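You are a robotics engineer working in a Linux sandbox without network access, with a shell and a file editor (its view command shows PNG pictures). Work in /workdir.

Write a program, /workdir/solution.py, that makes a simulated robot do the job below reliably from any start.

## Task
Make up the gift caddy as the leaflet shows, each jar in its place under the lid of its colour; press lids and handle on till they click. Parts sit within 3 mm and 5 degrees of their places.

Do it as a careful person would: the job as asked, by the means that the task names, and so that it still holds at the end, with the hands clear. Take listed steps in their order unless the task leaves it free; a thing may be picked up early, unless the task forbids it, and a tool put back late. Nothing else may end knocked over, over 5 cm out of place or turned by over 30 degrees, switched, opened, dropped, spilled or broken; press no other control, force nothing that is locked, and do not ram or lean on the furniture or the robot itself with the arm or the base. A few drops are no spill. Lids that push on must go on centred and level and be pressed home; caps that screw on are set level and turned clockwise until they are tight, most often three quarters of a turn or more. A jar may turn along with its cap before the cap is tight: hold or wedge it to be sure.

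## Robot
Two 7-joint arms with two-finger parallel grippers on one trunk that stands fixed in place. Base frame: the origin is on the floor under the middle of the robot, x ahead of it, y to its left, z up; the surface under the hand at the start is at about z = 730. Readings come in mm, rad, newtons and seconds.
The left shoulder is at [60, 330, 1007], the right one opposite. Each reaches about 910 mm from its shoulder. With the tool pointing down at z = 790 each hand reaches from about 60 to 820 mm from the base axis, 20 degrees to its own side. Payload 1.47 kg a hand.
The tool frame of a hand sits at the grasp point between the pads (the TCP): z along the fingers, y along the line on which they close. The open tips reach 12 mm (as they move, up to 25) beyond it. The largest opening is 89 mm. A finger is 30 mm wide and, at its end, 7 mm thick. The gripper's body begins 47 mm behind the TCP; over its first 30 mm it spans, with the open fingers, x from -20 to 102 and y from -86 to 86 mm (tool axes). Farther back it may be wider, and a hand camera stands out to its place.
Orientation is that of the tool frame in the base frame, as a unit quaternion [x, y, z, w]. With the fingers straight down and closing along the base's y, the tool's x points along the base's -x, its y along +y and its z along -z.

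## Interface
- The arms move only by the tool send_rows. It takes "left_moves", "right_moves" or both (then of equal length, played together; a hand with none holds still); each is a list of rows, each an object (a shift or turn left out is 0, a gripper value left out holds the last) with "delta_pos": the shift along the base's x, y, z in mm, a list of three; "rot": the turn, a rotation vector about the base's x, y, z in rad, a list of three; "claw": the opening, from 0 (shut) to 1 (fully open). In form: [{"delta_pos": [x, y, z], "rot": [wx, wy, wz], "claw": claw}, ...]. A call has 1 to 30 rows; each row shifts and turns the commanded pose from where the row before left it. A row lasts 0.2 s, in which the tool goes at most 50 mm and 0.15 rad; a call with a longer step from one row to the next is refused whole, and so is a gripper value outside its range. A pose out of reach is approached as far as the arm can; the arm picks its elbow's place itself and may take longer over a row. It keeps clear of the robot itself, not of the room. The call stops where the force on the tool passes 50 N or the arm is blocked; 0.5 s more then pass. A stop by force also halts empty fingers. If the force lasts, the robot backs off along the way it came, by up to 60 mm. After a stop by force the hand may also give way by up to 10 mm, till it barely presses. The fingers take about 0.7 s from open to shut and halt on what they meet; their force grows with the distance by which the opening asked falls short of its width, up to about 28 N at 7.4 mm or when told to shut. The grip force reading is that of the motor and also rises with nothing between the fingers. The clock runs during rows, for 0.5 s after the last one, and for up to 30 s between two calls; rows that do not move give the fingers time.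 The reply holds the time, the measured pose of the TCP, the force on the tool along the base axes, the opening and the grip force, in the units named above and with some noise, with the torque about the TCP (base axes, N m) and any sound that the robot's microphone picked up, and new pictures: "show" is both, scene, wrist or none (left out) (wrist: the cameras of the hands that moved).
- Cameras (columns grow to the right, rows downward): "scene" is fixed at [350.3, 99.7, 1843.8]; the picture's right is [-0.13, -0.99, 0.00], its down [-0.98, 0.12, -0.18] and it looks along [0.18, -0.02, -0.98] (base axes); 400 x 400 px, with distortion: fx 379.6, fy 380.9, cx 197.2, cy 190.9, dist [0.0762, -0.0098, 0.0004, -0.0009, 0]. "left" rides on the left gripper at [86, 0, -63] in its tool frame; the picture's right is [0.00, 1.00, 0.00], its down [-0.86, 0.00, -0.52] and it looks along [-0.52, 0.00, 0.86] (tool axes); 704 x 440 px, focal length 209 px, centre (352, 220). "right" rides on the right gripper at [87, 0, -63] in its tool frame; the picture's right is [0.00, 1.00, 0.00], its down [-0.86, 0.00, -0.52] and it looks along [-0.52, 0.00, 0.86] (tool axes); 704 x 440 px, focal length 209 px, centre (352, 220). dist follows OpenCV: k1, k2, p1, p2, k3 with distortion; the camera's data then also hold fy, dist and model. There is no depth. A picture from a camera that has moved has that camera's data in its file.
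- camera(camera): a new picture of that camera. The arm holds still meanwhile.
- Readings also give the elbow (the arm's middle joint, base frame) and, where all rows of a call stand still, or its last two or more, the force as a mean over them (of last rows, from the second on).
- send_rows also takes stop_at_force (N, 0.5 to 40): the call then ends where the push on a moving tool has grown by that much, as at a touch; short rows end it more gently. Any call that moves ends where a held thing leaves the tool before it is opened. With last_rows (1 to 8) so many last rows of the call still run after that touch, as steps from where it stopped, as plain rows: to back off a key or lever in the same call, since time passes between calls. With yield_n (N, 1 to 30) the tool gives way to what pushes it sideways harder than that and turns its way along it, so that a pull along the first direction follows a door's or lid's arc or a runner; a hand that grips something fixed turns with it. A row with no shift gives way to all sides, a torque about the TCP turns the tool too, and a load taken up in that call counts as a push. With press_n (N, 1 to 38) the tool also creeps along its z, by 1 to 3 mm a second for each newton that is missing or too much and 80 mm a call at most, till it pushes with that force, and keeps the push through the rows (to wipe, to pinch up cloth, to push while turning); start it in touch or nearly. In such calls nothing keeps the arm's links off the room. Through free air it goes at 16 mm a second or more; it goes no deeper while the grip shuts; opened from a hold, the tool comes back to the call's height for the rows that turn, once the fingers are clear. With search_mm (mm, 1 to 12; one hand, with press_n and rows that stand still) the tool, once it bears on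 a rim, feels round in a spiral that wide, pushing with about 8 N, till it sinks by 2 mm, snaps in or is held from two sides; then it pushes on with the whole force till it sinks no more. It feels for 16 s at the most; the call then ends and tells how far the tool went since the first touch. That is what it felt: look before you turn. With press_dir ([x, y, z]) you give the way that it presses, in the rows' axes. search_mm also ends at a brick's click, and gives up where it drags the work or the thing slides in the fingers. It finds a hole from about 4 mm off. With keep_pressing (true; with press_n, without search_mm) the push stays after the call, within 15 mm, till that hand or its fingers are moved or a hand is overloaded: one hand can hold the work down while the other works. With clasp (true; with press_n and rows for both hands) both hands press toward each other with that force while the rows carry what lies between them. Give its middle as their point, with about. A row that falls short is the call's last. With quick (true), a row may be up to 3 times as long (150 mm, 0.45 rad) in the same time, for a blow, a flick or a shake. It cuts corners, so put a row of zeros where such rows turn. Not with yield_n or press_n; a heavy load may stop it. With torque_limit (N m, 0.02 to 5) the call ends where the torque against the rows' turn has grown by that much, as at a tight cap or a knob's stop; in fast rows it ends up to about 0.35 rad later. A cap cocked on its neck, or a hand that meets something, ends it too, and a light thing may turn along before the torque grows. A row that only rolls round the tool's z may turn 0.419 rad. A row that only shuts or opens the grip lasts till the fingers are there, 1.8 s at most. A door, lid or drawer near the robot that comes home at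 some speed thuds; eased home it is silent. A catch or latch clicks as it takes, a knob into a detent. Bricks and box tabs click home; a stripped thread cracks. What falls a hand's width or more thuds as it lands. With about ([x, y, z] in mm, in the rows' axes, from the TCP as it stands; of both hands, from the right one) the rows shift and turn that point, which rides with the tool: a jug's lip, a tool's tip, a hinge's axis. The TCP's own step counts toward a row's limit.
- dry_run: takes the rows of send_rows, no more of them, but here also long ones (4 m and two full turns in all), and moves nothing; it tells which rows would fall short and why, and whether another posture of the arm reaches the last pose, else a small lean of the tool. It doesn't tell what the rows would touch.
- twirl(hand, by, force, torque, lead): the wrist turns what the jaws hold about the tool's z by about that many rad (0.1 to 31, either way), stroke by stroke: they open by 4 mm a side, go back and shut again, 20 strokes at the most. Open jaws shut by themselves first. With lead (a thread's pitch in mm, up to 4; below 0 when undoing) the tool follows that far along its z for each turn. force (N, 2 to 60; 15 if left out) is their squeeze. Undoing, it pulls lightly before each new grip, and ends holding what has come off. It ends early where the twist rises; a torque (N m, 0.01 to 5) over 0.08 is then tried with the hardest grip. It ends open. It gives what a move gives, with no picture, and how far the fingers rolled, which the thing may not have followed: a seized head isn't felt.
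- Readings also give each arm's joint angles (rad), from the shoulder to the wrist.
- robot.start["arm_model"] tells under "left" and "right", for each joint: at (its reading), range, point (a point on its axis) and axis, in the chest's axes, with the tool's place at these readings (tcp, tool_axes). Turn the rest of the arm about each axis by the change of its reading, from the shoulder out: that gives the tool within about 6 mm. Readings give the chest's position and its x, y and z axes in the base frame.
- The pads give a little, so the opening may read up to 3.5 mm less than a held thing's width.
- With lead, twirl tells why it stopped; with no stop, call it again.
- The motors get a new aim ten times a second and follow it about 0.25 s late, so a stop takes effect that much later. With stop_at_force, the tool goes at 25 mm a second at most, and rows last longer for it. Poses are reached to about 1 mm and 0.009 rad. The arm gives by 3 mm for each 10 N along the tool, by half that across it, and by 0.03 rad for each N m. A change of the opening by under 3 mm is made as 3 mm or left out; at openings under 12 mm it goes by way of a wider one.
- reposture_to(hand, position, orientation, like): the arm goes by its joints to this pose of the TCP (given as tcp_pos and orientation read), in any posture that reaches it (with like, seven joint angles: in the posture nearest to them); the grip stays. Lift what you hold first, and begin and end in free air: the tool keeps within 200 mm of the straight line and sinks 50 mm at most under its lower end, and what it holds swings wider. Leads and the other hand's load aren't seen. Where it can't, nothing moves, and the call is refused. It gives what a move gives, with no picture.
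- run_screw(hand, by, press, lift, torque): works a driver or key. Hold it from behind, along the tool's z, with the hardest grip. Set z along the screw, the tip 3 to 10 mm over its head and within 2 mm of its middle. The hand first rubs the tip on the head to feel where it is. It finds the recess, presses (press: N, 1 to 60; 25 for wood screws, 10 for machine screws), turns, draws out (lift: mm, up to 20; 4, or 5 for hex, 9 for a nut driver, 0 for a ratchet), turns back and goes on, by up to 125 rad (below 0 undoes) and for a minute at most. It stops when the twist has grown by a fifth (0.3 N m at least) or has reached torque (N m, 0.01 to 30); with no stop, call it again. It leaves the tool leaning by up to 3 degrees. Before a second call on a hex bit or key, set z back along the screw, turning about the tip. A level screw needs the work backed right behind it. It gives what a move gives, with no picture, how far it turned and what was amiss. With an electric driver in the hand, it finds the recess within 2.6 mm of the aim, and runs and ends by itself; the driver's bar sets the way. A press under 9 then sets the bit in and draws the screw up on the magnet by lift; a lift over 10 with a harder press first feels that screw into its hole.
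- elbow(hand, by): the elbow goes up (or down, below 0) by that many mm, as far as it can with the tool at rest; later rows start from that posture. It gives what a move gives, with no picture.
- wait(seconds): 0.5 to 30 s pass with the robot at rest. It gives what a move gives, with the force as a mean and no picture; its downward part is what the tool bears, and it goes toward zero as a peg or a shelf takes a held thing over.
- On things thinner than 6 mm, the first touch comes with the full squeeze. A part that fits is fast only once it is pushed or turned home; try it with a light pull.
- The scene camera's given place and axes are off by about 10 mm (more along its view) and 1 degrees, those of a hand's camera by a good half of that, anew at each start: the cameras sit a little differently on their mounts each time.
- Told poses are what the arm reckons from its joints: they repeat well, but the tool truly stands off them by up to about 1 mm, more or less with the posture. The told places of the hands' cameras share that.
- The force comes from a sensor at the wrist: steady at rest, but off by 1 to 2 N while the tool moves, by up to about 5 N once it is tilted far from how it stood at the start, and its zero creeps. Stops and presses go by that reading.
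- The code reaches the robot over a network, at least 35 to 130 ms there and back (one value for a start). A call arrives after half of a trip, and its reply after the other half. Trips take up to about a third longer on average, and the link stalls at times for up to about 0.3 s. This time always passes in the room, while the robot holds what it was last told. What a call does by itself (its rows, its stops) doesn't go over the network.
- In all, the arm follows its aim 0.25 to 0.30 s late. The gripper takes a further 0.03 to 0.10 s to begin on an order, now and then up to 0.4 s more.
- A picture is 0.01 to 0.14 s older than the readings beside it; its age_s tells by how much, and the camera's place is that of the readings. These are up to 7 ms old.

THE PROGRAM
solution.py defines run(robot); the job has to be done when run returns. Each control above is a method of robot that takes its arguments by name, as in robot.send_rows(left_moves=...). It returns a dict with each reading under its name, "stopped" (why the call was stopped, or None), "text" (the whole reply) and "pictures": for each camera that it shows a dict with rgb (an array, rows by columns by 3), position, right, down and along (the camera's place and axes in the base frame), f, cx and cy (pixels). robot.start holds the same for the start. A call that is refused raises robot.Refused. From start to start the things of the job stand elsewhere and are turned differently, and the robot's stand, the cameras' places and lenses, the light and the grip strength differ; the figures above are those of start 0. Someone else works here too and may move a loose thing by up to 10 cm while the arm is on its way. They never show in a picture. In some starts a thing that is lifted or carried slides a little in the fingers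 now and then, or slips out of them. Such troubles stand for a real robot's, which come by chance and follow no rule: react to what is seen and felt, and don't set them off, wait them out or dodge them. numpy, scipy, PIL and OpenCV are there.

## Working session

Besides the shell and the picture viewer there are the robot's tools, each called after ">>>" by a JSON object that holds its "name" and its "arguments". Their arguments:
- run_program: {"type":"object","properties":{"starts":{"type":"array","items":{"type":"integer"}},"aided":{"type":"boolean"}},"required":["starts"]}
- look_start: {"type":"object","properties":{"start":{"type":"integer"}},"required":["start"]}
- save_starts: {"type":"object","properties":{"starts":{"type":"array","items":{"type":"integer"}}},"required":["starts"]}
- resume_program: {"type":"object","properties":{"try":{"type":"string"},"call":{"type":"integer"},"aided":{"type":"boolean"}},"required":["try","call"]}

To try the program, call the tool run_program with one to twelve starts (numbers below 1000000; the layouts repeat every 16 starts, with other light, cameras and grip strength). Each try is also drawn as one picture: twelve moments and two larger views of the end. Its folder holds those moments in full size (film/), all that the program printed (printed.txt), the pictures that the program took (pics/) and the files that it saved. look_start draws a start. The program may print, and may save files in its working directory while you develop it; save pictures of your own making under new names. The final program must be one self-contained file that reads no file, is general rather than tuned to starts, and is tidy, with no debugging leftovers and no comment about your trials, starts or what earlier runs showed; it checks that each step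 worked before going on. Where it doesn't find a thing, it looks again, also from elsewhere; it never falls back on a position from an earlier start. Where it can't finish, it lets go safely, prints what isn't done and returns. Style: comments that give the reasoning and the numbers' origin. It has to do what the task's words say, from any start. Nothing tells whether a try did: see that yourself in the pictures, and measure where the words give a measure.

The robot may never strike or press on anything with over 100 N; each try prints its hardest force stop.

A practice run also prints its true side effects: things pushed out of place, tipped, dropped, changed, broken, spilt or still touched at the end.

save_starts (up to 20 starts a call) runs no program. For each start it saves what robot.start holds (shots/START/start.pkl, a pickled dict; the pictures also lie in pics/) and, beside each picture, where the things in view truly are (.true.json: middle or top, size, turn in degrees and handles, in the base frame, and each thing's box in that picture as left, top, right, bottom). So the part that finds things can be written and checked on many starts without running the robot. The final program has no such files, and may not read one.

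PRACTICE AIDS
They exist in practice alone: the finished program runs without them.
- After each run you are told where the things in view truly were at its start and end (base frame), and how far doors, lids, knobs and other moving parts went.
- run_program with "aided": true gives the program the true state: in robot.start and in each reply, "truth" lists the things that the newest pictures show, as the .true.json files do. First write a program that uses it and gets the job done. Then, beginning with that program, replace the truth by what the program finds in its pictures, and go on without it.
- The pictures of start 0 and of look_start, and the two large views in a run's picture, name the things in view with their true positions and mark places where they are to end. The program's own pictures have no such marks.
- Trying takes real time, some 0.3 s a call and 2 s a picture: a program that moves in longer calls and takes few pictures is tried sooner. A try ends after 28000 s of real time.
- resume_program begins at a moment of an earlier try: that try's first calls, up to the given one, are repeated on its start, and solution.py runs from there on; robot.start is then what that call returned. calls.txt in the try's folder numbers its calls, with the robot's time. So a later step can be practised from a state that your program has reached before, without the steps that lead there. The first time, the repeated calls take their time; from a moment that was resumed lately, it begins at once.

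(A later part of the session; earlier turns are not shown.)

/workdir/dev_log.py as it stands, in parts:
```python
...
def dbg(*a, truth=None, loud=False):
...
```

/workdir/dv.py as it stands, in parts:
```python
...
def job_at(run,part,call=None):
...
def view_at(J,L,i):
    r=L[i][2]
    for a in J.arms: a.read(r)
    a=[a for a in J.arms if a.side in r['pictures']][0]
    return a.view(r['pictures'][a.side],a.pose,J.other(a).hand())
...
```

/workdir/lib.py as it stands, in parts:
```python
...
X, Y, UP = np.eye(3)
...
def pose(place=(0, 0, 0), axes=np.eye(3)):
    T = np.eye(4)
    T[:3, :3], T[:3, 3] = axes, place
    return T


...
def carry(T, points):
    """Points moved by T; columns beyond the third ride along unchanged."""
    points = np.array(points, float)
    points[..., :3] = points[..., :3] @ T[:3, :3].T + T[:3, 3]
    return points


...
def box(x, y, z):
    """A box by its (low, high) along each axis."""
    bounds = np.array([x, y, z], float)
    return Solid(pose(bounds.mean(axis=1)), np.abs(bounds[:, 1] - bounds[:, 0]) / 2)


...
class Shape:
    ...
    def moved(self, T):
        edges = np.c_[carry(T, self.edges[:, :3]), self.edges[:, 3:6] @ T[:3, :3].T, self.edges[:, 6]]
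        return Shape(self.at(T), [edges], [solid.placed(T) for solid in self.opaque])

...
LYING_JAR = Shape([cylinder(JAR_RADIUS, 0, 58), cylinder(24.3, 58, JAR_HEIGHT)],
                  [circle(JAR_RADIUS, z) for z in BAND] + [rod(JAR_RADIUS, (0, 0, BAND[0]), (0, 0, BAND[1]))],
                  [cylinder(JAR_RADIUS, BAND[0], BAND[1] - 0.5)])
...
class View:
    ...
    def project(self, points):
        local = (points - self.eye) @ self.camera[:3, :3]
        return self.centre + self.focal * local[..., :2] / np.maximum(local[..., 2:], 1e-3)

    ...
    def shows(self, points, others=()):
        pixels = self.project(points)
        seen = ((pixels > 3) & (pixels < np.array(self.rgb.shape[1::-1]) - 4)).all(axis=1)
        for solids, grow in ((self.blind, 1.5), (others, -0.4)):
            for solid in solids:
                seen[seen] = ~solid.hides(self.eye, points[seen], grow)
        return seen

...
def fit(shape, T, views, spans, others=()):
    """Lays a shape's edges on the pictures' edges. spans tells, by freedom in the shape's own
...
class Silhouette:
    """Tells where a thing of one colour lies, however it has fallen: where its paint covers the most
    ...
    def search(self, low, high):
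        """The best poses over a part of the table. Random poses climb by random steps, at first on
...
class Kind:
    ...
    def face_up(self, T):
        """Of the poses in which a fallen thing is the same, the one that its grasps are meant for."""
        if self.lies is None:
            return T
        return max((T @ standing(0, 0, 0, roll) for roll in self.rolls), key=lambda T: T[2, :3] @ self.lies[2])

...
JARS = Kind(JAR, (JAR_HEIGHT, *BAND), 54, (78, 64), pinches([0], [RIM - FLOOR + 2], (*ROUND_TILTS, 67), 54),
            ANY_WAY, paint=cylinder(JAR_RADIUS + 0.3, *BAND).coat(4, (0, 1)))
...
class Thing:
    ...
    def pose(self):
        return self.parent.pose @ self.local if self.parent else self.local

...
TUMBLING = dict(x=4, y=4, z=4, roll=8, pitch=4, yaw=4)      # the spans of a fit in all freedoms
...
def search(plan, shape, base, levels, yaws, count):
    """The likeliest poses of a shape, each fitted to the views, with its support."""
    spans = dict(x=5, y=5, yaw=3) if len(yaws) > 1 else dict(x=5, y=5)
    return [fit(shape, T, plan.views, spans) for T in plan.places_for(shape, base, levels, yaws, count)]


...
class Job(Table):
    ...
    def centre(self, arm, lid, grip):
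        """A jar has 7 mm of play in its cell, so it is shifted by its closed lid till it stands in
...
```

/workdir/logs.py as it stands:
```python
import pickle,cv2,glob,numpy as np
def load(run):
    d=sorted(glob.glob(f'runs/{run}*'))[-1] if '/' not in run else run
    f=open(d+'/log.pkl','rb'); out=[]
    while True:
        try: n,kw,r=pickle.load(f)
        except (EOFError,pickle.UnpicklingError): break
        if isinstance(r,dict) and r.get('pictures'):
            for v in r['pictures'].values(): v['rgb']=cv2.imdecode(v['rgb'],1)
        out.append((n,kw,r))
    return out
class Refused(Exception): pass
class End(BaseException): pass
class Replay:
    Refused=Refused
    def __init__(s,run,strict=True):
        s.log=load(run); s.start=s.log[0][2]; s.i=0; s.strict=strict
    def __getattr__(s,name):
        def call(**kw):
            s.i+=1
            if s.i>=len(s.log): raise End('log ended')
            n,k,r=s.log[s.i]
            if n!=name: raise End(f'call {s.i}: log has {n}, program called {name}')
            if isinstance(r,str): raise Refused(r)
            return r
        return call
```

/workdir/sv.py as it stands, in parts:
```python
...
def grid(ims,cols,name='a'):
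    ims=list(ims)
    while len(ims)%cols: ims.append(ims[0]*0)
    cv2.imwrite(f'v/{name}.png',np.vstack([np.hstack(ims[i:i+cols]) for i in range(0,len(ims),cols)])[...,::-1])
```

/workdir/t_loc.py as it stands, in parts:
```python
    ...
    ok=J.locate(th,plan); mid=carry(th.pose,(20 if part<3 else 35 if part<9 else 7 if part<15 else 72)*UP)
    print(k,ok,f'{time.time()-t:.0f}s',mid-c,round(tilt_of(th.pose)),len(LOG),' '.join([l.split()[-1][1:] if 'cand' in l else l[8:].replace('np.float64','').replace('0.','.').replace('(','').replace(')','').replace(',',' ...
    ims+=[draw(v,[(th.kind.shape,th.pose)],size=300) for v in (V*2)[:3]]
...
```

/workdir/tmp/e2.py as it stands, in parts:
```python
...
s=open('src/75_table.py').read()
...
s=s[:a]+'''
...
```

```bash
cd /workdir && sed -n '/^19[5-9]/,/^21[0-9]/p' runs/023_start20/dbg.txt | cut -c1-140 | head -12; grep -n 'stop\]' runs/023_start20/dbg.txt | cut -c1-200; echo; sed -n '/^11[0-9]/,$p' runs/023_start33/dbg.txt | cut -c1-150 | head -20; echo;  sed -n '/^16[5-9]/,$p' runs/023_start34/dbg.txt | grep -v 'candidate.* 0.[0-2]' | sed 's/np.float64//g' | cut -c1-150 | head -24
```

```text
199   476   fit yellow jar: 0.27 [-1.9 -6.   0. ] [ 0.  0.  0.]  ERR [-0.9 -2.   0. ]
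199   476 TROUBLE the yellow jar has been moved
199   476 find again yellow jar
206   492   candidate yellow jar [429.7 -94.  730. ] [ 0.  0.  1.] 0.41  ERR [-0.3  0.   0. ]
206   492   scores [ 100.   99.   99.   99.   99.   99.]
206   492   merits [0.41]
206   492 found yellow jar 0 [430. -94. 730.]  ERR [-0.3  0.   0. ]
206   492 yellow jar: left cost 18.7 tilt 22 x -2 yaw -45 -> -45 [ 0.9  0.3 -0.   2.2 -0.1  0.3  0.1]
209   503   fit yellow jar: 0.26 [ 0.1 -3.1  0. ] [ 0.  0. -0.]  ERR [-0.2 -3.1  0. ]
209   503 TROUBLE the yellow jar has been moved
209   503 find again yellow jar
214   517   candidate yellow jar [430.1 -93.7 730. ] [ 0.  0.  1.] 0.44  ERR [ 0.1  0.3  0. ]
175:152   374    [stop] stopped in row 1 (left hand): the force on the tool passed its limit at 50 N (the readings are from after the stop); the commanded pose is now the mea

113   250   fit yellow jar: 0.66 [ 0.2 -0.   0. ] [ 0.  0.  0.]  ERR [ 0.3  0.7  0. ]
115   254   gripped 53.5 [ 0.1 -0.  -0.1] [ 0.2  0.1 -0.1]
118   258    DROPPED yellow jar 3 0.0
118   258 TROUBLE the yellow jar slipped out of the fingers
118   258 find again yellow jar
119   260    [stop] stopped (left hand): the held thing left the tool; the commanded pose is now the measured one
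121   262 cpu 36

167   379   scores [ 100.  100.  100.  100.  100.  100.]
167   379   merits []
167   379   candidate blue jar [ 547.8  209.8  730. ] [ 0.  0.  1.] 0.66  ERR [-0.2 -0.2  0. ]
167   379   merits [0.66]
167   379   scores [ 100.  100.  100.  100.   99.   99.]
167   379   candidate yellow jar [ 650.   350.7  755.6] [-1.  -0.2 -0. ] 0.86  ERR [ 1.4  1.3 -1.4]
167   379   candidate yellow jar [ 649.9  350.8  755.6] [-1.  -0.2 -0. ] 0.84  ERR [ 1.4  1.4 -1.5]
167   379   candidate yellow jar [ 650.1  350.5  755.8] [-1.  -0.1 -0. ] 0.84  ERR [ 1.4  1.3 -1.3]
167   379   candidate yellow jar [ 650.   350.6  755.6] [-1.  -0.2 -0. ] 0.86  ERR [ 1.4  1.3 -1.4]
167   379   candidate yellow jar [ 650.1  350.5  755.8] [-1.  -0.1 -0. ] 0.83  ERR [ 1.5  1.3 -1.3]
167   379   candidate yellow jar [ 650.   350.7  755.6] [-1.  -0.2 -0. ] 0.85  ERR [ 1.4  1.4 -1.4]
167   379   merits [(0.69), (0.71), (0.73), (0.73), (0.73), (0.74), (0.74), (0.75), (0.75), (0.75), (0.75), (0.76)]
167   379 found yellow jar 90 [ 650.  351.  756.]  ERR [ 1.4  1.3 -1.4]
167   379 red jar: left cost 10.9 tilt 1 x -7 yaw -19 -> -180 [ 0.1  0.5  0.   1.8  0.   0.8 -0.2]
167   379 red jar: left cost 9.6 tilt 1 x -7 yaw -19 -> -135 [ 0.1  0.5  0.   1.8  0.   0.8 -0.2]
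167   379 red jar: left cost 25.1 tilt 10 x -9 yaw -19 -> -90 [ 0.2  0.7 -0.   1.5 -0.   1.1 -0.2]
167   379 red jar: left cost 17.3 tilt 15 x -10 yaw -19 -> -45 [ 0.1  0.4  0.   2.1  0.1  0.4 -0.3]
167   379 red jar: left cost 6.6 tilt 1 x -7 yaw -19 -> 0 [ 0.1  0.5  0.   1.8  0.   0.8 -0.2]
167   379 red jar: left cost 8.0 tilt 1 x -7 yaw -19 -> 45 [ 0.1  0.5  0.   1.8  0.   0.8 -0.2]
167   379 red jar: left cost 31.9 tilt 10 x -9 yaw -19 -> 135 [ 0.2  0.7 -0.   1.5 -0.   1.1 -0.2]
167   379 red jar: left cost 10.6 tilt 1 x -7 yaw -19 -> -180 [ 0.1  0.5  0.   1.8  0.   0.8 -0.2]
167   379 red jar: left cost 17.9 tilt 20 x -11 yaw -19 -> -135 [ 0.2  0.8 -0.   1.2 -0.   1.4 -0.1]
167   379 red jar: left cost 19.5 tilt 32 x -12 yaw -135 -> -60 [ 1.   0.3 -0.1  2.2 -0.7  0.9 -0.9]
167   379 aside red jar
```

```bash
cd /workdir && cat > t_tmp.py <<'E'
from dv import *
ims=[]
def lying(run,part,key):
    J,L=job_at(run,part); import re
    for l in open(glob.glob(f'runs/{run}*')[0]+'/dbg.txt'):
        if ' found ' in l and ' jar 9' in l:
            n=int(l.split()[0]); c=l.split()[3]; idx=[i for i in range(n-6,n+1) if isinstance(L[i][2],dict) and L[i][2].get('pictures')][-3:]
            t=[t for t in L[n][2]['truth'] if c+' cracker' in t['name']][0]; print(run,n,t['centre'],t.get('size'),t.get('yaw'),l.split('ERR')[1].strip())
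            for i in idx:
                v=view_at(J,L,i); p=v.project(np.array(t['centre'],float)).astype(int); im=cv2.getRectSubPix(v.rgb,(84,84),tuple(map(float,p))); ims.append(cv2.resize(im,(168,168),interpolation=cv2.INTER_CUBIC))
for r in ('023_start20','023_start25','023_start33','023_start34','023_start35'): lying(r,3,'')
grid(ims,6)
E
python t_tmp.py
```

```text
023_start20 114 [701.0, 237.0, 757.0] [54.0, 54.0, 70.0] 24.0 [-0.5 -0.8 -0.3]
023_start20 129 [572.0, 144.0, 757.0] [54.0, 54.0, 70.0] 175.0 [ -1.9 -16.7   0.4]
023_start25 111 [537.0, 280.0, 756.0] [54.0, 54.0, 70.0] -39.0 [-0.2 -0.7 -0.5]
023_start25 164 [728.0, 513.0, 757.0] [54.0, 54.0, 70.0] 170.0 [  2.8  18.3   0.1]
023_start33 108 [839.0, 401.0, 757.0] [54.0, 54.0, 70.0] -27.0 [  7.6  14.6   0.5]
023_start34 152 [641.0, 240.0, 757.0] [54.0, 54.0, 70.0] 71.0 [-0.9  0.7  0.2]
023_start34 167 [614.0, 344.0, 757.0] [54.0, 54.0, 70.0] 99.0 [ 1.4  1.3 -1.4]
023_start35 113 [1034.0, 317.0, 757.0] [54.0, 54.0, 70.0] -169.0 [-0.9  0.9 -0.4]
```

View /workdir/v/a.png

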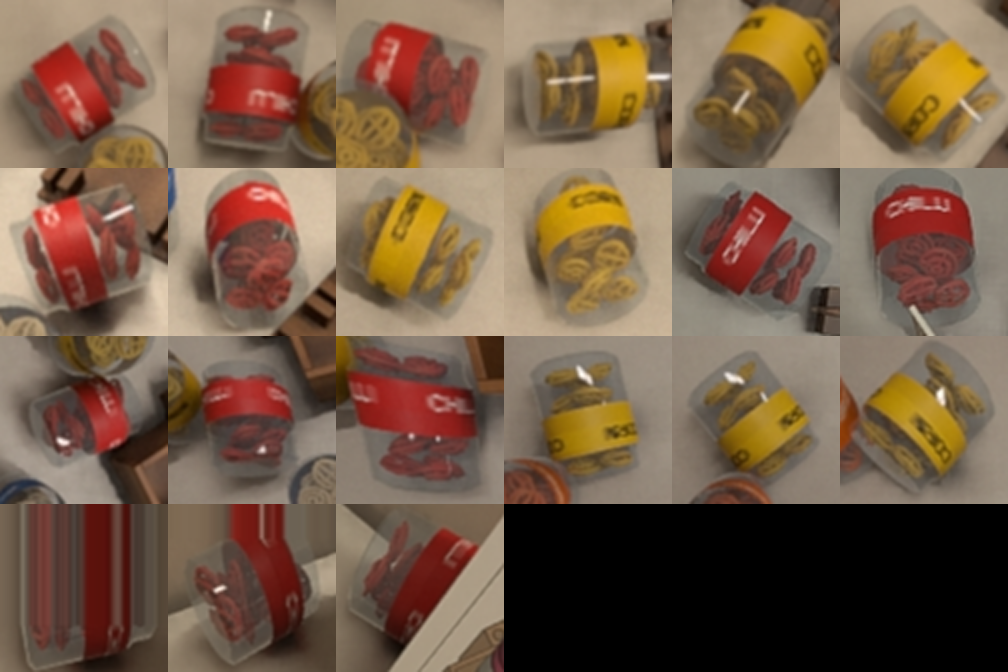

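```bash
cd /workdir && cat > t_lying.py <<'E'
"""collect lying jars from the logs"""
from dv import *
import sys
lib.dbg=lambda *a,**k:None
out=[]
for d in sorted(sum((glob.glob(f'runs/{p}*') for p in sys.argv[2:]),[])):
    run=d[5:]
    try: J,L=job_at(run,3)
    except Exception: continue
    seen={}
    for i,l in enumerate(L):
        if l and isinstance(l[2],dict) and l[2].get('pictures') and i>0:
            for t in l[2].get('truth') or []:
                if 'cracker' in t['name'] and 755<=t['centre'][2]<=758: seen.setdefault((t['name'].split()[0],*np.round(np.array(t['centre'][:2])/1).tolist()),[]).append(i)
    for (c,x,y),idx in seen.items():
        m=np.array([x,y,757.]); V=[view_at(J,L,i) for i in idx]; V=[v for v in V if v.shows(m[None]).all() and np.linalg.norm(v.eye-m)<480]
        if len(V)<2: continue
        V=V[:5]; S=Silhouette(JARS.paint,c,V,[box((0,1),(0,1),(0,1))],[]); T=S.search(m[:2]-60,m[:2]+60)[0]
        F=T@pose(43.75*UP); G,s=fit(LYING_JAR.moved(pose(-43.75*UP)),F,V,TUMBLING); T=G@pose(-43.75*UP)
        T=min((T,T@JARS.fallen.flip),key=lambda T:np.linalg.norm(carry(T,35*UP)-m)); T=JARS.fallen.face_up(T)
        e=np.linalg.norm(carry(T,35*UP)-m); print(run,c,len(V),round(s,2),round(e,1),flush=True)
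        if e<6: out.append((run,c,T,[(dict(rgb=v.rgb,f=v.focal,cx=v.centre[0]+.5,cy=v.centre[1]+.5),v.camera,[(s.T,s.half,s.is_round) for s in v.blind],v.white) for v in V]))
pickle.dump(out,open(f'tmp/lying{sys.argv[1]}.pkl','wb'))
E
python t_lying.py a 023_start2 022_start17 022_start28 > tmp/o1 2>&1 & python t_lying.py b 023_start3 020_start17 019_start25 > tmp/o2 2>&1; wait; cat tmp/o1 tmp/o2 | tr '\n' ';'
```

```text
022_start17 blue 4 0.67 1.5;022_start28 yellow 3 0.68 2.5;022_start28 yellow 2 0.04 82.4;023_start20 red 4 0.58 0.6;023_start20 red 4 0.64 1.8;023_start20 yellow 5 0.16 102.5;023_start20 red 5 0.67 1.4;023_start25 red 3 0.22 105.3;023_start25 red 2 0.26 9.4;023_start25 yellow 3 0.62 0.9;023_start25 yellow 2 0.6 1.3;Traceback (most recent call last):;  File "/workdir/t_lying.py", line 16, in <module>;    m=np.array([x,y,757.]); V=[view_at(J,L,i) for i in idx]; V=[v for v in V if v.shows(m[None]).all() and np.linalg.norm(v.eye-m)<480];                               ~~~~~~~^^^^^^^;  File "/workdir/dv.py", line 20, in view_at;    for a in J.arms: a.read(r);                     ~~~~~~^^^;  File "/workdir/lib.py", line 1080, in read;    self.pose = pose(own["tcp_pos"], Rotation.from_quat(own["orientation"]).as_matrix());                     ~~~^^^^^^^^^^^;KeyError: 'tcp_pos';
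```

```bash
cd /workdir && ls && wc -l src/* && cat build.py && cat src/90_job*
```

```text
ba.py
build.py
cal.pkl
cal0.pkl
cases.py
common.py
dev_log.py
dv.py
ed.py
ev.py
exp.py
kin.py
lib.py
logs.py
mkworlds.py
mkworlds2.py
old
ortho.py
pics
runs
shots
show.py
solution.py
src
start0
survey_tmp.py
sv.py
t_bias.py
t_cal.py
t_col.py
t_fing.py
t_id.py
t_inhand.py
t_loc.py
t_lying.py
t_map.py
t_plan.py
t_search.py
t_shape.py
t_shape2.py
t_show.py
t_slide.py
t_slips.py
t_tmp.py
t_tmp2.py
t_track.py
t_up.py
tl.py
tmp
tr.py
v
x_cfg.py
x_drop.py
    94 src/10_geometry.py
    81 src/20_kinematics.py
   153 src/30_solids.py
    85 src/35_kit.py
    55 src/40_hand.py
   148 src/50_vision.py
    71 src/55_calibration.py
    63 src/60_search.py
   172 src/62_reading.py
   125 src/65_things.py
   142 src/70_arm.py
   224 src/75_table.py
   130 src/80_planning.py
   599 src/90_job.py
  2142 total
"""build.py [dev] [resume=RUN:PART] [extra.py ...] | final"""
import glob,sys,base64,zlib,pickle,ast
s=''.join(open(f).read() for f in sorted(glob.glob('src/*.py')))
open('lib.py','w').write(s+open('dev_log.py').read())
args=sys.argv[1:]
if 'final' in args:
    lines=s.split('\n'); kill=set()
    for node in ast.walk(ast.parse(s)):
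        if isinstance(node,ast.Expr) and isinstance(node.value,ast.Call) and getattr(node.value.func,'id','')=='dbg':
            kill|=set(range(node.lineno-1,node.end_lineno))
    s='\n'.join(l for i,l in enumerate(lines) if i not in kill); assert 'dbg' not in s; compile(s,'s','exec')
    open('solution.py','w').write(s)
elif args:
    s+=open('dev_log.py').read()
    for a in args:
        if a.startswith('resume='):
            run,k=a[7:].split(':'); d=sorted(glob.glob(f'runs/{run}*'))[-1]; b=open(f'{d}/state_{int(k):02d}.pkl','rb').read()
            s+=f"RESUME = {base64.b64encode(zlib.compress(b))!r}\n"; print(d,'call',pickle.loads(b)['n'])
        elif a.endswith('.py'): s+=open(a).read()
    open('solution.py','w').write(s)


# ---------------------------------------------------------------- the job

class Job(Table):

    # ------------------------------------------------------------ getting about

    def way_to(self, arm, goal, then=(), like=None, styles=None):
        """An empty hand rather swings, which also sets its posture. A full one rather goes straight,
        and if it can, high enough for a load that slides."""
        obstacles = self.obstacles(arm)
        ways = (route(arm, arm.joints, arm.pose, goal, arm.skin(slide), obstacles, swings, then, like)
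                for slide in ((SLIDE, 0) if arm.load else (0,)) for swings in styles or (not arm.load, bool(arm.load)))
        return next(filter(None, ways), None)

    def travel(self, arm, way):
        if not way:
            raise Trouble(f"the {arm.side} hand has no clear way")
        if not way.swings:
            arm.move(*way.up, *way.down)
        elif arm.move(*way.up) and arm.swing(way.down[0], way.joints):
            arm.move(*way.down[1:])
        elif not arm.stopped:
            # The robot has refused the swing.
            return self.travel(arm, self.way_to(arm, way.down[-1], styles=[False]))
        if arm.load:
            self.check_hold(arm)
        if arm.stopped or steps_between(arm.pose, way.down[-1], 12) > 1:
            raise Trouble(f"the {arm.side} hand didn't get there: {arm.stopped or 'out of reach'}")

    def retire(self, arm):
        """Takes an arm to its resting place; if the other one is in its way, that one goes first."""
        if np.linalg.norm((arm.pose - arm.rest)[:3, 3]) > 10:
            way, other = self.way_to(arm, arm.rest), self.other(arm)
            if not way:
                self.travel(other, self.way_to(other, other.rest))
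            self.travel(arm, way or self.way_to(arm, arm.rest))

    def visit(self, arm, poses):
        """Takes the empty hand to the first of the poses that it can get to, and looks."""
        obstacles = self.obstacles(arm)
        for T in poses:
            if arm.reaches(T) and clearance(carry(T, hand_skin(89)), obstacles) > 25:
                way = self.way_to(arm, T)
                if way:
                    self.travel(arm, way)
                    arm.grip(WIDE_OPEN)
                    return [self.look(arm)]
        return []

    def watch(self, arm, thing):
        """Has the free hand look at what the other one holds, from beside its fingers."""
        T, blind = thing.pose, self.other(arm).hand() + self.solids(thing)
        points = carry(T, thing.kind.shape.edges[::6, :3])
        target = points.mean(axis=0) - 25 * UP

        def merit(tool):
            eye = carry(tool, CAMERA_AT)
            seen = ~np.any([solid.hides(eye, points) for solid in blind], axis=0)
            return seen.mean() * (0.3 + abs(unit(target - eye) @ thing.parent.pose[:3, 1])) / np.linalg.norm(target - eye) * (eye[2] - TABLE) ** 0.5

        bearings = arm.bearing(target) + np.arange(-60, 61, 15)
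        poses = [outlook(target, *how) for how in itertools.product(bearings, (35, 45, 55), (230, 290))]
        return self.visit(arm, sorted(poses, key=merit, reverse=True))

    def find_again(self, thing):
        """Searches for a thing around its last place, from several sides, and then all over the table."""
        dbg("find again", thing.name)
        last = thing.pose[:3, 3]
        free = sorted((arm for arm in self.arms if not arm.load), key=lambda arm: np.linalg.norm(last - arm.linkage.shoulder))
        views = []
        for arm, everywhere in [(free[0], False)] + [(arm, True) for arm in free]:
            if len(free) == 2:
                self.retire(self.other(arm))
            for poses in [[T] for T in overviews(arm)] if everywhere else [outlooks(arm, last, aside) for aside in (0, -50, 50)]:
                views += self.visit(arm, poses)
            plan = Plan(views, *TOP) if everywhere else Plan(views, last[:2] - 250, last[:2] + 250)
            # What falls may have pushed its neighbours away.
            for part in self.jars + self.lids:
                if (part is not thing and not part.parent and np.linalg.norm(part.pose[:3, 3] - last) < 220
                        and self.fitted(part, views, dict(x=4, y=4))[1] < part.kind.faintest):
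                    self.locate(part, plan, thing)
            if self.locate(thing, plan):
                dbg("found", thing.name, round(tilt_of(thing.pose)), thing.pose[:3, 3].round(), truth=(thing, thing.pose))
                thing.lost = False
                return
        raise Trouble(f"can't find the {thing.name}")

    # ------------------------------------------------------------ taking and leaving

    def check_hold(self, arm):
        thing = arm.load
        if arm.opening < 0.5 * thing.kind.width:
            # The arm stops about half a second after a thing has left it.
            place = thing.pose[:2, 3] + np.clip((thing.origin - thing.pose)[:2, 3], -70, 70)
            thing.put(pose((*place, thing.origin[2, 3]), thing.origin[:3, :3]))
            arm.load, thing.kind, thing.lost = None, thing.upright_kind, True
            raise Trouble(f"the {thing.name} slipped out of the fingers")

    def choose(self, thing, start, goals, arms=None, kind=None):
        """How a thing is most easily taken at the start and put at one of the goals; None if it
        can't be. In a tight spot a round thing is also tried from the sides between the usual ones."""
        kind, arms = kind or thing.kind, arms or [arm for arm in self.arms if not arm.load]
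        tries = (self.best_choice(thing, kind, arms, start, goals, aside) for aside in ((0, 5, -5) if kind.is_round else (0,)))
        return next(filter(None, tries), None)

    def best_choice(self, thing, kind, arms, start, goals, aside):
        options = []
        poses = [T @ standing(0, 0, 0, aside) @ turn for T in kind.as_gripped(start) for turn in kind.turns]
        for arm in arms:
            # The other arm will go out of the way, unless it still holds the thing.
            before, after = (self.obstacles(arm, thing, other_rests=rests) for rests in (not self.other(arm).load, True))
            for grasp in kind.grasps:
                takes = [(cost, T) for cost, T in easiest(arm, poses, grasp, kind.gaps[0], before, 3)
                         if can_close(T @ grasp, kind, before)]
                puts = takes and easiest(arm, [goal @ turn for goal in goals for turn in kind.turns], grasp, kind.gaps[1], after, 3)
                # A grasp is the safer the deeper, the nearer the middle and the more square-on it is.
                risk = np.linalg.norm(grasp[:3, 3]) / 8 + 40 * (1 - np.abs(grasp[:3, 1]).max())
                options += [(a + b + risk + np.linalg.norm(turn_between(A, B)) / 2, arm, before, after, grasp, A, B)
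                            for a, A in takes for b, B in puts]
        for cost, arm, before, after, grasp, A, B in sorted(options, key=lambda option: option[0])[:12]:
            above, over = backed(A @ grasp, RISE), raised(B @ grasp, RISE)
            loaded = np.vstack([hand_skin(kind.width), carry(inverse(grasp), kind.shape.skin)])
            # Either the arm begins in a usual posture, or in that which leads to one at the goal.
            backward = (way[-1] for q in itertools.islice(arm.linkage.postures(over), 1)
                        for way in [straight(arm, q, over, above)] if way)
            for joints in itertools.chain(itertools.islice(arm.linkage.postures(above), 2), backward):
                if (route(arm, joints, above, over, loaded, after, False, [B @ grasp]) and
                        route(arm, arm.rest_joints, arm.rest, above, hand_skin(kind.gaps[0]), before, True, [A @ grasp], joints)):
                    dbg(f"{thing.name}: {arm.side} cost {cost:.1f} tilt {180 - tilt_of(A @ grasp):.0f} x {grasp[0, 3]:.0f}",
                        f"yaw {yaw_of(A @ grasp):.0f} -> {yaw_of(B @ grasp):.0f}", joints)
                    return Choice(arm, grasp, inverse(start) @ A, joints, B)
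        return None

    def free_spots(self, thing):
        """Some bare places in the front of the table with room for the fingers, the handiest first."""
        spots = np.array(list(itertools.product(range(400, 701, 30), range(-270, 391, 30), [TABLE + 8])))
        room = np.min([solid.distance(spots) for solid in self.solids(thing) + self.ground[:1]], axis=0)
        # Half way to the caddy both arms are likely to reach it.
        aim = (thing.pose + 2 * self.caddy.pose)[:3, 3] / 3 * (0.75, 1, 1)
        spots = sorted(spots[room > max(62, thing.kind.half + 10)], key=lambda spot: np.linalg.norm(spot - aim))
        return [standing(x, y, TABLE) for x, y, _ in spots[:30:3]]

    def move_aside(self, thing, suits):
        """Sets a loose thing down on a bare spot that suits; tells whether there was a way."""
        kind = thing.kind
        if thing.parent or not (kind.is_round or kind.lies is not None):
            return False
        rest = pose() if kind.lies is None else kind.shape.resting(kind.lies)
        for spot in self.free_spots(thing):
            goals = [spot @ turn @ rest for turn in ([pose()] if kind.is_round else ANY_WAY[::3])]
            for choice in filter(None, (self.choose(thing, thing.pose, [goal]) for goal in goals)):
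                if suits(choice.goal):
                    dbg("aside", thing.name)
                    self.take(thing, choice)
                    self.set_down(choice.arm, choice.goal, kind)
                    return True
        return False

    def shove(self, divider):
        """Pushes a divider that is wedged somewhere along its length, so that one end comes to stand
        out far enough for a pinch. Tells whether there was a way."""
        middle, along = carry(divider.pose, 20 * UP), unit(divider.pose[:3, 0] * (1, 1, 0))
        skin = carry(divider.pose, divider.kind.shape.skin)
        loose = [solid for part in self.jars + self.lids + [self.card] for solid in part.solids()] + self.ground[:1]
        # It has to come clear of the caddy, so it isn't pushed far toward the caddy's middle.
        inward = self.caddy.pose[:3, 3] - middle
        for way in sorted((along, -along), key=lambda way: way @ inward):
            if way @ inward > 35 or clearance(carry(pose(SHOVE * way), skin), loose) < min(5, clearance(skin, loose)):
                continue
            start = middle - (divider.kind.half + 22) * way + tip_length(0) * UP
            for rise, aside, turn, arm in itertools.product((-3, 2, 6), (0, -6, 6, -12, 12), (90, -90, 0, 180), self.arms):
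                T = pose(start + rise * UP + aside * np.cross(UP, way), tool_axes(yaw_of(divider.pose) + turn, 0))
                end, obstacles = shifted(T, (SHOVE + 12) * way), self.obstacles(arm, divider, other_rests=True)
                if all(strain(arm, between(T, end, share), 0, obstacles, 3) < np.inf for share in np.linspace(0, 1, 6)):
                    dbg("  shove", arm.side, T[:3, 3], way, rise, aside, turn)
                    self.retire(self.other(arm))
                    arm.grip(0)
                    self.travel(arm, self.way_to(arm, raised(T, RISE), [T, end]))
                    if arm.move(T, step=5, guard=4):
                        arm.move(end, step=5, guard=8)
                    arm.move(shifted(arm.pose, -5 * way), raised(arm.pose, RISE), step=15)
                    divider.put(shifted(divider.pose, max(0, (arm.pose - T)[:3, 3] @ way - 12) * way))
                    self.find_again(divider)
                    return True
        return False

    def make_room(self, thing):
        """Does what it can to give the fingers room at a thing, and tells whether it could. A short
        divider may go in before its twin; the nearest jar or lid can go to a bare spot."""
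        skin = carry(thing.pose, thing.kind.shape.skin)
        gaps = {part: clearance(skin, part.solids(), 90) for part in self.parts if part is not thing and not part.parent}
        near = sorted((part for part in gaps if gaps[part] < 90), key=gaps.get)
        for part in near:
            if part.kind is thing.upright_kind is SHORT and gaps[part] < 40:
                self.install(part)
                return True
        return thing in self.dividers and self.shove(thing) or any(
            self.move_aside(part, lambda T: clearance(skin, part.kind.shape.at(T), 100) == 100) for part in near)

    def take_by(self, thing, method, failure):
        """Takes a thing by the choice that the method gives for its pose. Where there is none, the
        thing is first set down where there is one, or else its neighbours are taken away."""
        for _ in range(4):
            choice = method(thing.pose)
            if choice:
                self.take(thing, choice)
                return choice
            if thing.parent in self.arms or not (self.move_aside(thing, method) or self.make_room(thing)):
                break
        raise Impasse(failure)

    def set_upright(self, thing):
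        """Takes up a thing that has fallen over. A jar is stood on a bare spot. Anything else stays
< truncated lines 306-409 >
...T[:3, 0]) @ grasp)
            way = self.way_to(arm, above, [T @ grasp])
            if way:
                self.travel(arm, way)
                return inverse(goal) @ T
        raise Trouble(f"the {thing.name} can't be brought to its place")

    def in_hand(self, arm, views):
        """The load's pose as the views show it, and whether it has slid between the pads. That
        counts only where it fits the pictures clearly better than the grasp as it was made."""
        thing = arm.load
        pads = arm.pose @ pose((0, 0, tip_length(thing.kind.width) - 8))
        kept = self.fitted(thing, views, dict(x=3, z=4, pitch=3), pads)
        slid = max((self.fitted(thing, views, dict(x=7, z=7, pitch=7), pads, raised(thing.pose, -by))
                    for by in np.linspace(0, SLIDE, 3)), key=lambda pair: pair[1])
        has_slid = slid[1] > max(kept[1] + 0.12, 0.6 * SURE)
        dbg("  in hand", len(views), round(kept[1], 2), round(slid[1], 2), "SLID" * has_slid, (slid[0] - thing.pose)[:3, 3], truth=(thing, thing.pose))
        return (slid if has_slid else kept)[0], has_slid

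    def sight(self, arm):
        """Looks where the caddy is now and how the load sits in the fingers. Gives the views.

        The hand's own camera sees a flat part edge-on and tells depth to only 3 mm. So the other
        hand comes to look from the side, but for a jar or lid that shows no sign of a slide."""
        thing, views = arm.load, [self.look(arm)]
        if thing.doubted or not thing.kind.is_round or self.in_hand(arm, views)[1]:
            views += self.watch(self.other(arm), thing)
            T, has_slid = self.in_hand(arm, views)
            thing.put(T if has_slid or thing.doubted or not thing.kind.is_round else thing.pose, arm)
            dbg("  held", truth=(thing, thing.pose))
        if thing is self.handle:
            self.refit(thing, views, dict(x=1, y=1, z=1, roll=0.5, pitch=0.5, yaw=0.5))
        if not self.refit(self.caddy, views, dict(x=8, y=8, yaw=3)):
            self.caddy.lost = True
            raise Trouble("the caddy has been moved")
        thing.doubted = True        # until it is gripped anew: a second try follows a mishap
        return views

    def confirm(self, part, hands, spans):
        """Checks that a part sits in the caddy as it was meant to; in doubt also from another side.
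        The pictures tell its height to about 3 mm."""
        meant, views = part.local, [self.look(hand) for hand in hands]
        for aside in (None, -30 * hands[0].sign):
            part.local = meant
            if aside:
                views += self.visit(hands[0], outlooks(hands[0], part.pose[:3, 3], aside))
            self.refit(self.caddy, views, dict(x=5, y=5, yaw=2))
            seen = self.refit(part, views, spans)
            if seen and carry(part.local - meant, part.kind.shape.skin)[:, 2].max() < 5:
                return
        part.lost = not seen
        raise Trouble(f"the {part.name} doesn't sit right")

    def lower(self, arm, goal, guard=4):
        """Moves the load to a pose, gently, and tells how far above it the load has stopped."""
        thing = arm.load
        arm.move(raised(goal, -1.5) @ inverse(thing.local), step=3, guard=guard)
        self.check_hold(arm)
        dbg("  lowered", (thing.pose - goal)[:3, 3], arm.force - arm.idle_force, bool(arm.stopped))
        return (thing.pose - goal)[2, 3]

    def line_up(self, arm, goal, *heights):
        thing = arm.load
        arm.move(*[raised(goal, height) @ inverse(thing.local) for height in heights], step=5, guard=4)
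        self.check_hold(arm)

    # ------------------------------------------------------------ the steps

    def seat_of(self, thing):
        """The pose in which the hand lets a thing go at its place."""
        T = raised(self.caddy.pose @ thing.seat, CARD_FALL * (thing is self.card))
        return pose(T[:3, 3]) if thing.upright_kind.is_round else T

    def is_seated(self, part):
        """Whether a flat part stands in its slot, or a jar anywhere in its cell."""
        kind, seat = part.upright_kind, self.caddy.pose @ part.seat
        corners = list(itertools.product((-kind.half, kind.half), [0], (0, 40)))
        miss = min(np.linalg.norm(carry(part.pose - seat @ turn, corners), axis=1).max() for turn in kind.turns)
        return miss < (12 if kind is JARS else 5) and kind not in (LIDS, HANDLES)

    def turn_caddy(self, home):
        """Takes the caddy and sets it down near its home, facing the robot as nearly as one
        hand can manage. The handle goes in most easily with the caddy at -8 degrees."""
        caddy = self.caddy
        left = abs(wrapped(yaw_of(caddy.pose) + 8))
        yaws = [-8] + [yaw for yaw in (0, -16, 8, -24, 16, 24, -156, 156, -164, 164) if abs(wrapped(yaw + 8)) < left - 5]
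        for yaw, shift in itertools.product(yaws, itertools.product((-15, -30, 0), (0, 15, -15, 30))):
            goal = standing(*(home + shift), TABLE, yaw)
            clear = clearance(carry(goal, CADDY.skin), self.solids(caddy) + self.ground[:1]) > 10
            choice = clear and self.choose(caddy, caddy.pose, [goal])
            if choice:
                dbg("caddy goal", shift, yaw)
                self.take(caddy, choice)
                return self.set_down(choice.arm, goal, CADDIES)
        raise Trouble("no hand can turn the caddy")

    def face_caddy(self):
        """Sets the empty caddy anew if its pocket faces away, where no hand could slot the card in,
        or if the handle, which takes the longest reach, could not be brought to it with a little to
        spare. So far out an arm barely spans half a turn, so it may go by stages."""
        home = self.caddy.pose[:2, 3]
        for _ in range(3):
            nudged = self.caddy.pose @ standing(4, 0, 0, 2)
            if abs(yaw_of(nudged)) < 30 and self.choose(self.handle, self.handle.pose, [nudged @ self.handle.seat]):
                return
            self.persist(self.turn_caddy, home)

    def put_jar(self, arm, jar):
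        turn = self.hover(arm, self.seat_of(jar), FLOOR + JAR_HEIGHT + HOVER)
        self.sight(arm)
        seat = self.seat_of(jar) @ turn
        self.line_up(arm, seat, (jar.pose - seat)[2, 3] - 3, 8)
        if arm.stopped or self.lower(arm, seat) > 8:
            raise Trouble(f"the {jar.name} doesn't go into its cell")
        self.let_go(arm, self.caddy)
        jar.put(pose((*jar.pose[:2, 3], TABLE + FLOOR)), self.caddy)
        self.confirm(jar, [arm], dict(x=8, y=8))

    def put_lid(self, arm, lid):
        jar = self.jars[self.lids.index(lid)]
        turn = self.hover(arm, self.seat_of(lid), LIDS_TOP + HOVER, back=60)
        self.refit(jar, self.sight(arm), dict(x=8, y=8))
        home = pose(jar.pose[:3, 3] + LID_HOME * UP) @ turn
        self.line_up(arm, home, (lid.pose - home)[2, 3] - 2, 16)
        # A lid that has slid over the neck stops 2 mm short of home, one on the neck's rim 10 mm.
        if arm.stopped or self.lower(arm, home) > 6.5:
            raise Trouble(f"the {lid.name} caught on the jar's rim")
        clicked, grip = arm.press(22, 7), arm.pose
        self.let_go(arm, self.caddy)
        lid.put(pose((*lid.pose[:2, 3], home[2, 3])), self.caddy)
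        if not clicked:
            self.push_home(arm, lid, LID_HEIGHT)
        self.centre(arm, lid, grip)
        jar.put(raised(lid.pose, -LID_HOME), self.caddy)

    def centre(self, arm, lid, grip):
        """A jar has 7 mm of play in its cell, so it is shifted by its closed lid till it stands in
        the middle. Lid and caddy are measured in one picture, and the hand returns to the very
        pose that it gripped in; that way the camera's own errors drop out."""
        for tries_left in range(3, -1, -1):
            arm.move(raised(grip, RISE))
            left_at, views = lid.pose, [self.look(arm)]
            seen = self.refit(self.caddy, views, dict(x=5, y=5, yaw=2)) and self.refit(lid, views, dict(x=9, y=9))
            miss, sprung = ((T - lid.pose)[:3, 3] * (1, 1, 0) for T in (self.seat_of(lid), left_at))
            dbg("  miss", miss, seen, truth=(lid, self.seat_of(lid)))
            if not seen or np.linalg.norm(miss) < 1.3 or not tries_left:
                break
            if np.linalg.norm(sprung) > 3:
                grip = shifted(grip, -sprung)
            if arm.move(raised(grip, RISE - 10), grip, step=5, guard=4):
                arm.grip(0)
                grip = shifted(arm.pose, miss)
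                arm.move(raised(arm.pose, 4), raised(grip, 4), grip, step=3, guard=12)
                lid.put(shifted(lid.pose, miss), self.caddy)
                grip = arm.pose
                arm.grip(LIDS.gaps[1])
        if np.linalg.norm(miss) > 3:
            print(f"The {lid.name} stands {np.linalg.norm(miss):.0f} mm off its place.")

    def put_flat(self, arm, part):
        """Slots in a divider or the card. Each is only 2 or 3 mm shorter than its slot, so one
        corner goes in first, a little inside; that end is then laid against the slot's end, drawn
        back by the play, and the other end let down. The card also slides down the caddy's wall."""
        is_card = part is self.card
        mouth, play = (POCKET_TOP - POCKET_FLOOR - CARD_FALL, 1.5) if is_card else (RIM - FLOOR, 1.0)
        turn = self.hover(arm, self.seat_of(part), (LIDS_TOP if is_card else RIM) + HOVER)
        self.sight(arm)
        seat, end = self.seat_of(part) @ turn, -np.sign(part.local[0, 0])
        slope = np.degrees(5.5 / part.kind.half)    # 11 mm between the two corners

        def at(along, height, tipped=1, across=2 * is_card):
            tip = swung(Y, end * slope * tipped, end * part.kind.half * X)
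            return seat @ pose((end * along, across, height)) @ tip @ inverse(part.local)

        clear = (part.pose - seat)[2, 3] - 3
        entered = arm.move(at(-2.5, clear, 1, -5 * is_card), at(-2.5, mouth + 6, 1, -5 * is_card), step=5, guard=4)
        entered = entered and arm.move(at(-2.5, mouth + 5), at(-2.5, mouth - 7), step=2, guard=6)
        dbg("  entered", entered, (inverse(seat) @ part.pose)[:3, 3], arm.force - arm.idle_force)
        if entered:
            arm.move(at(play + 1.5, mouth - 7), step=2, guard=6)
            dbg("  flush", (inverse(seat) @ part.pose)[:3, 3], arm.force - arm.idle_force, bool(arm.stopped))
            seat = shifted(seat, seat[:3, 0] * end * 1.5)
            arm.move(at(0, mouth - 7), at(0, mouth - 7, 0), step=2, guard=6)
            dbg("  level", (inverse(seat) @ part.pose)[:3, 3], arm.force - arm.idle_force, bool(arm.stopped))
        if not entered or self.lower(arm, seat, guard=8) > 5:
            raise Trouble(f"the {part.name} doesn't go into its slot")
        self.let_go(arm, self.caddy)
        part.local = part.seat @ turn
        self.confirm(part, [arm, self.other(arm)], dict(x=3, y=1, z=6, roll=3, pitch=3))
        part.local = part.seat @ turn

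    def put_handle(self, arm, handle):
        turn = self.hover(arm, self.seat_of(handle), SOCKET_TOP + HOVER)
        self.sight(arm)
        seat = self.seat_of(handle) @ turn
        self.line_up(arm, seat, (handle.pose - seat)[2, 3] - 3)
        # The sockets leave each leg 1 mm of play; if one lands on the rim, the hand feels around.
        for x, y, yaw in ((0, 0, 0), (1.4, 0, 0), (-1.4, 0, 0), (0, 1.4, 0), (0, -1.4, 0), (0, 0, 0.6), (0, 0, -0.6)):
            self.line_up(arm, seat @ standing(x, y, 0, yaw), SOCKET_TOP - HANDLE_HOME + 6)
            if self.lower(arm, seat @ standing(x, y, 0, yaw)) < 8:
                break
        else:
            raise Trouble("the handle doesn't go into its sockets")
        clicked = arm.press(22, 5)
        self.let_go(arm, self.caddy)
        handle.put(seat, self.caddy)
        if not clicked:
            self.push_home(arm, handle, BAR + 8)

    def push_home(self, arm, thing, top):
        """Presses on the middle of a thing's top with the shut fingertips, for a catch that takes
        more than the pads' friction passes on."""
        for lean in (0, 6, 12):
            axes = arm.pose[:3, :3] @ spin(Y, lean)
            corner = (np.clip(-100 * axes[2, 0], -13, 13), 0, tip_length(0))
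            touch = pose(carry(thing.pose, top * UP) - axes @ corner, axes)
            if arm.reaches(raised(touch, 15)):
                break
        arm.grip(0)
        arm.move(raised(touch, 15), raised(touch, -4), step=3, guard=4)
        dbg("  tips on", (arm.pose - touch)[:3, 3], arm.force - arm.idle_force)
        clicked = arm.press(38, 8)
        arm.move(raised(touch, RISE - 20))
        arm.grip(thing.kind.gaps[1])
        if not clicked:
            raise Trouble(f"the {thing.name} didn't click")

    def install(self, part):
        put = (self.put_jar if part in self.jars else self.put_lid if part in self.lids
               else self.put_handle if part is self.handle else self.put_flat)
        if not part.parent and self.is_seated(part):
            # It was out of sight for a while, or has fallen into its place.
            part.put(pose((*part.pose[:2, 3], TABLE + part.seat[2, 3]), part.pose[:3, :3]), self.caddy)
        else:
            if part.parent not in self.arms or part.kind is not part.upright_kind:
                self.fetch(part)
            put(part.parent, part)
        part.done = True

    def persist(self, step, *how):
        """Tries a step up to six times; before each try it looks for whatever has gone astray."""
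        for tries_left in range(5, -1, -1):
            for thing in [self.caddy] + self.parts:
                if thing.lost:
                    self.find_again(thing)
            try:
                return step(*how)
            except Trouble as trouble:
                dbg("TROUBLE", trouble)
                if not tries_left or isinstance(trouble, Impasse):
                    raise
                for arm in self.arms:
                    if arm.load:
                        arm.move(raised(arm.pose, 25), step=10)

    def stand_down(self):
        """Puts back what a hand still holds, as well as it can, and takes both hands away."""
        for arm in self.arms:
            with contextlib.suppress(Trouble, self.robot.Refused):
                if arm.load:
                    with contextlib.suppress(Trouble):
                        self.hover(arm, arm.load.origin, 25)
                if arm.load:
                    self.lower(arm, raised(arm.load.pose, TABLE - arm.load.pose[2, 3]))
                    self.let_go(arm, None)
                self.retire(arm)

    def run(self):
        try:
            self.survey()
            self.face_caddy()
            for part in self.parts:
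                if not part.done:
                    self.persist(self.install, part)
        except (Trouble, self.robot.Refused) as trouble:
            print(f"Stopped: {trouble}. Not in place: {', '.join(part.name for part in self.parts if not part.done)}.")
        self.stand_down()


def run(robot):
    Job(robot).run()
```

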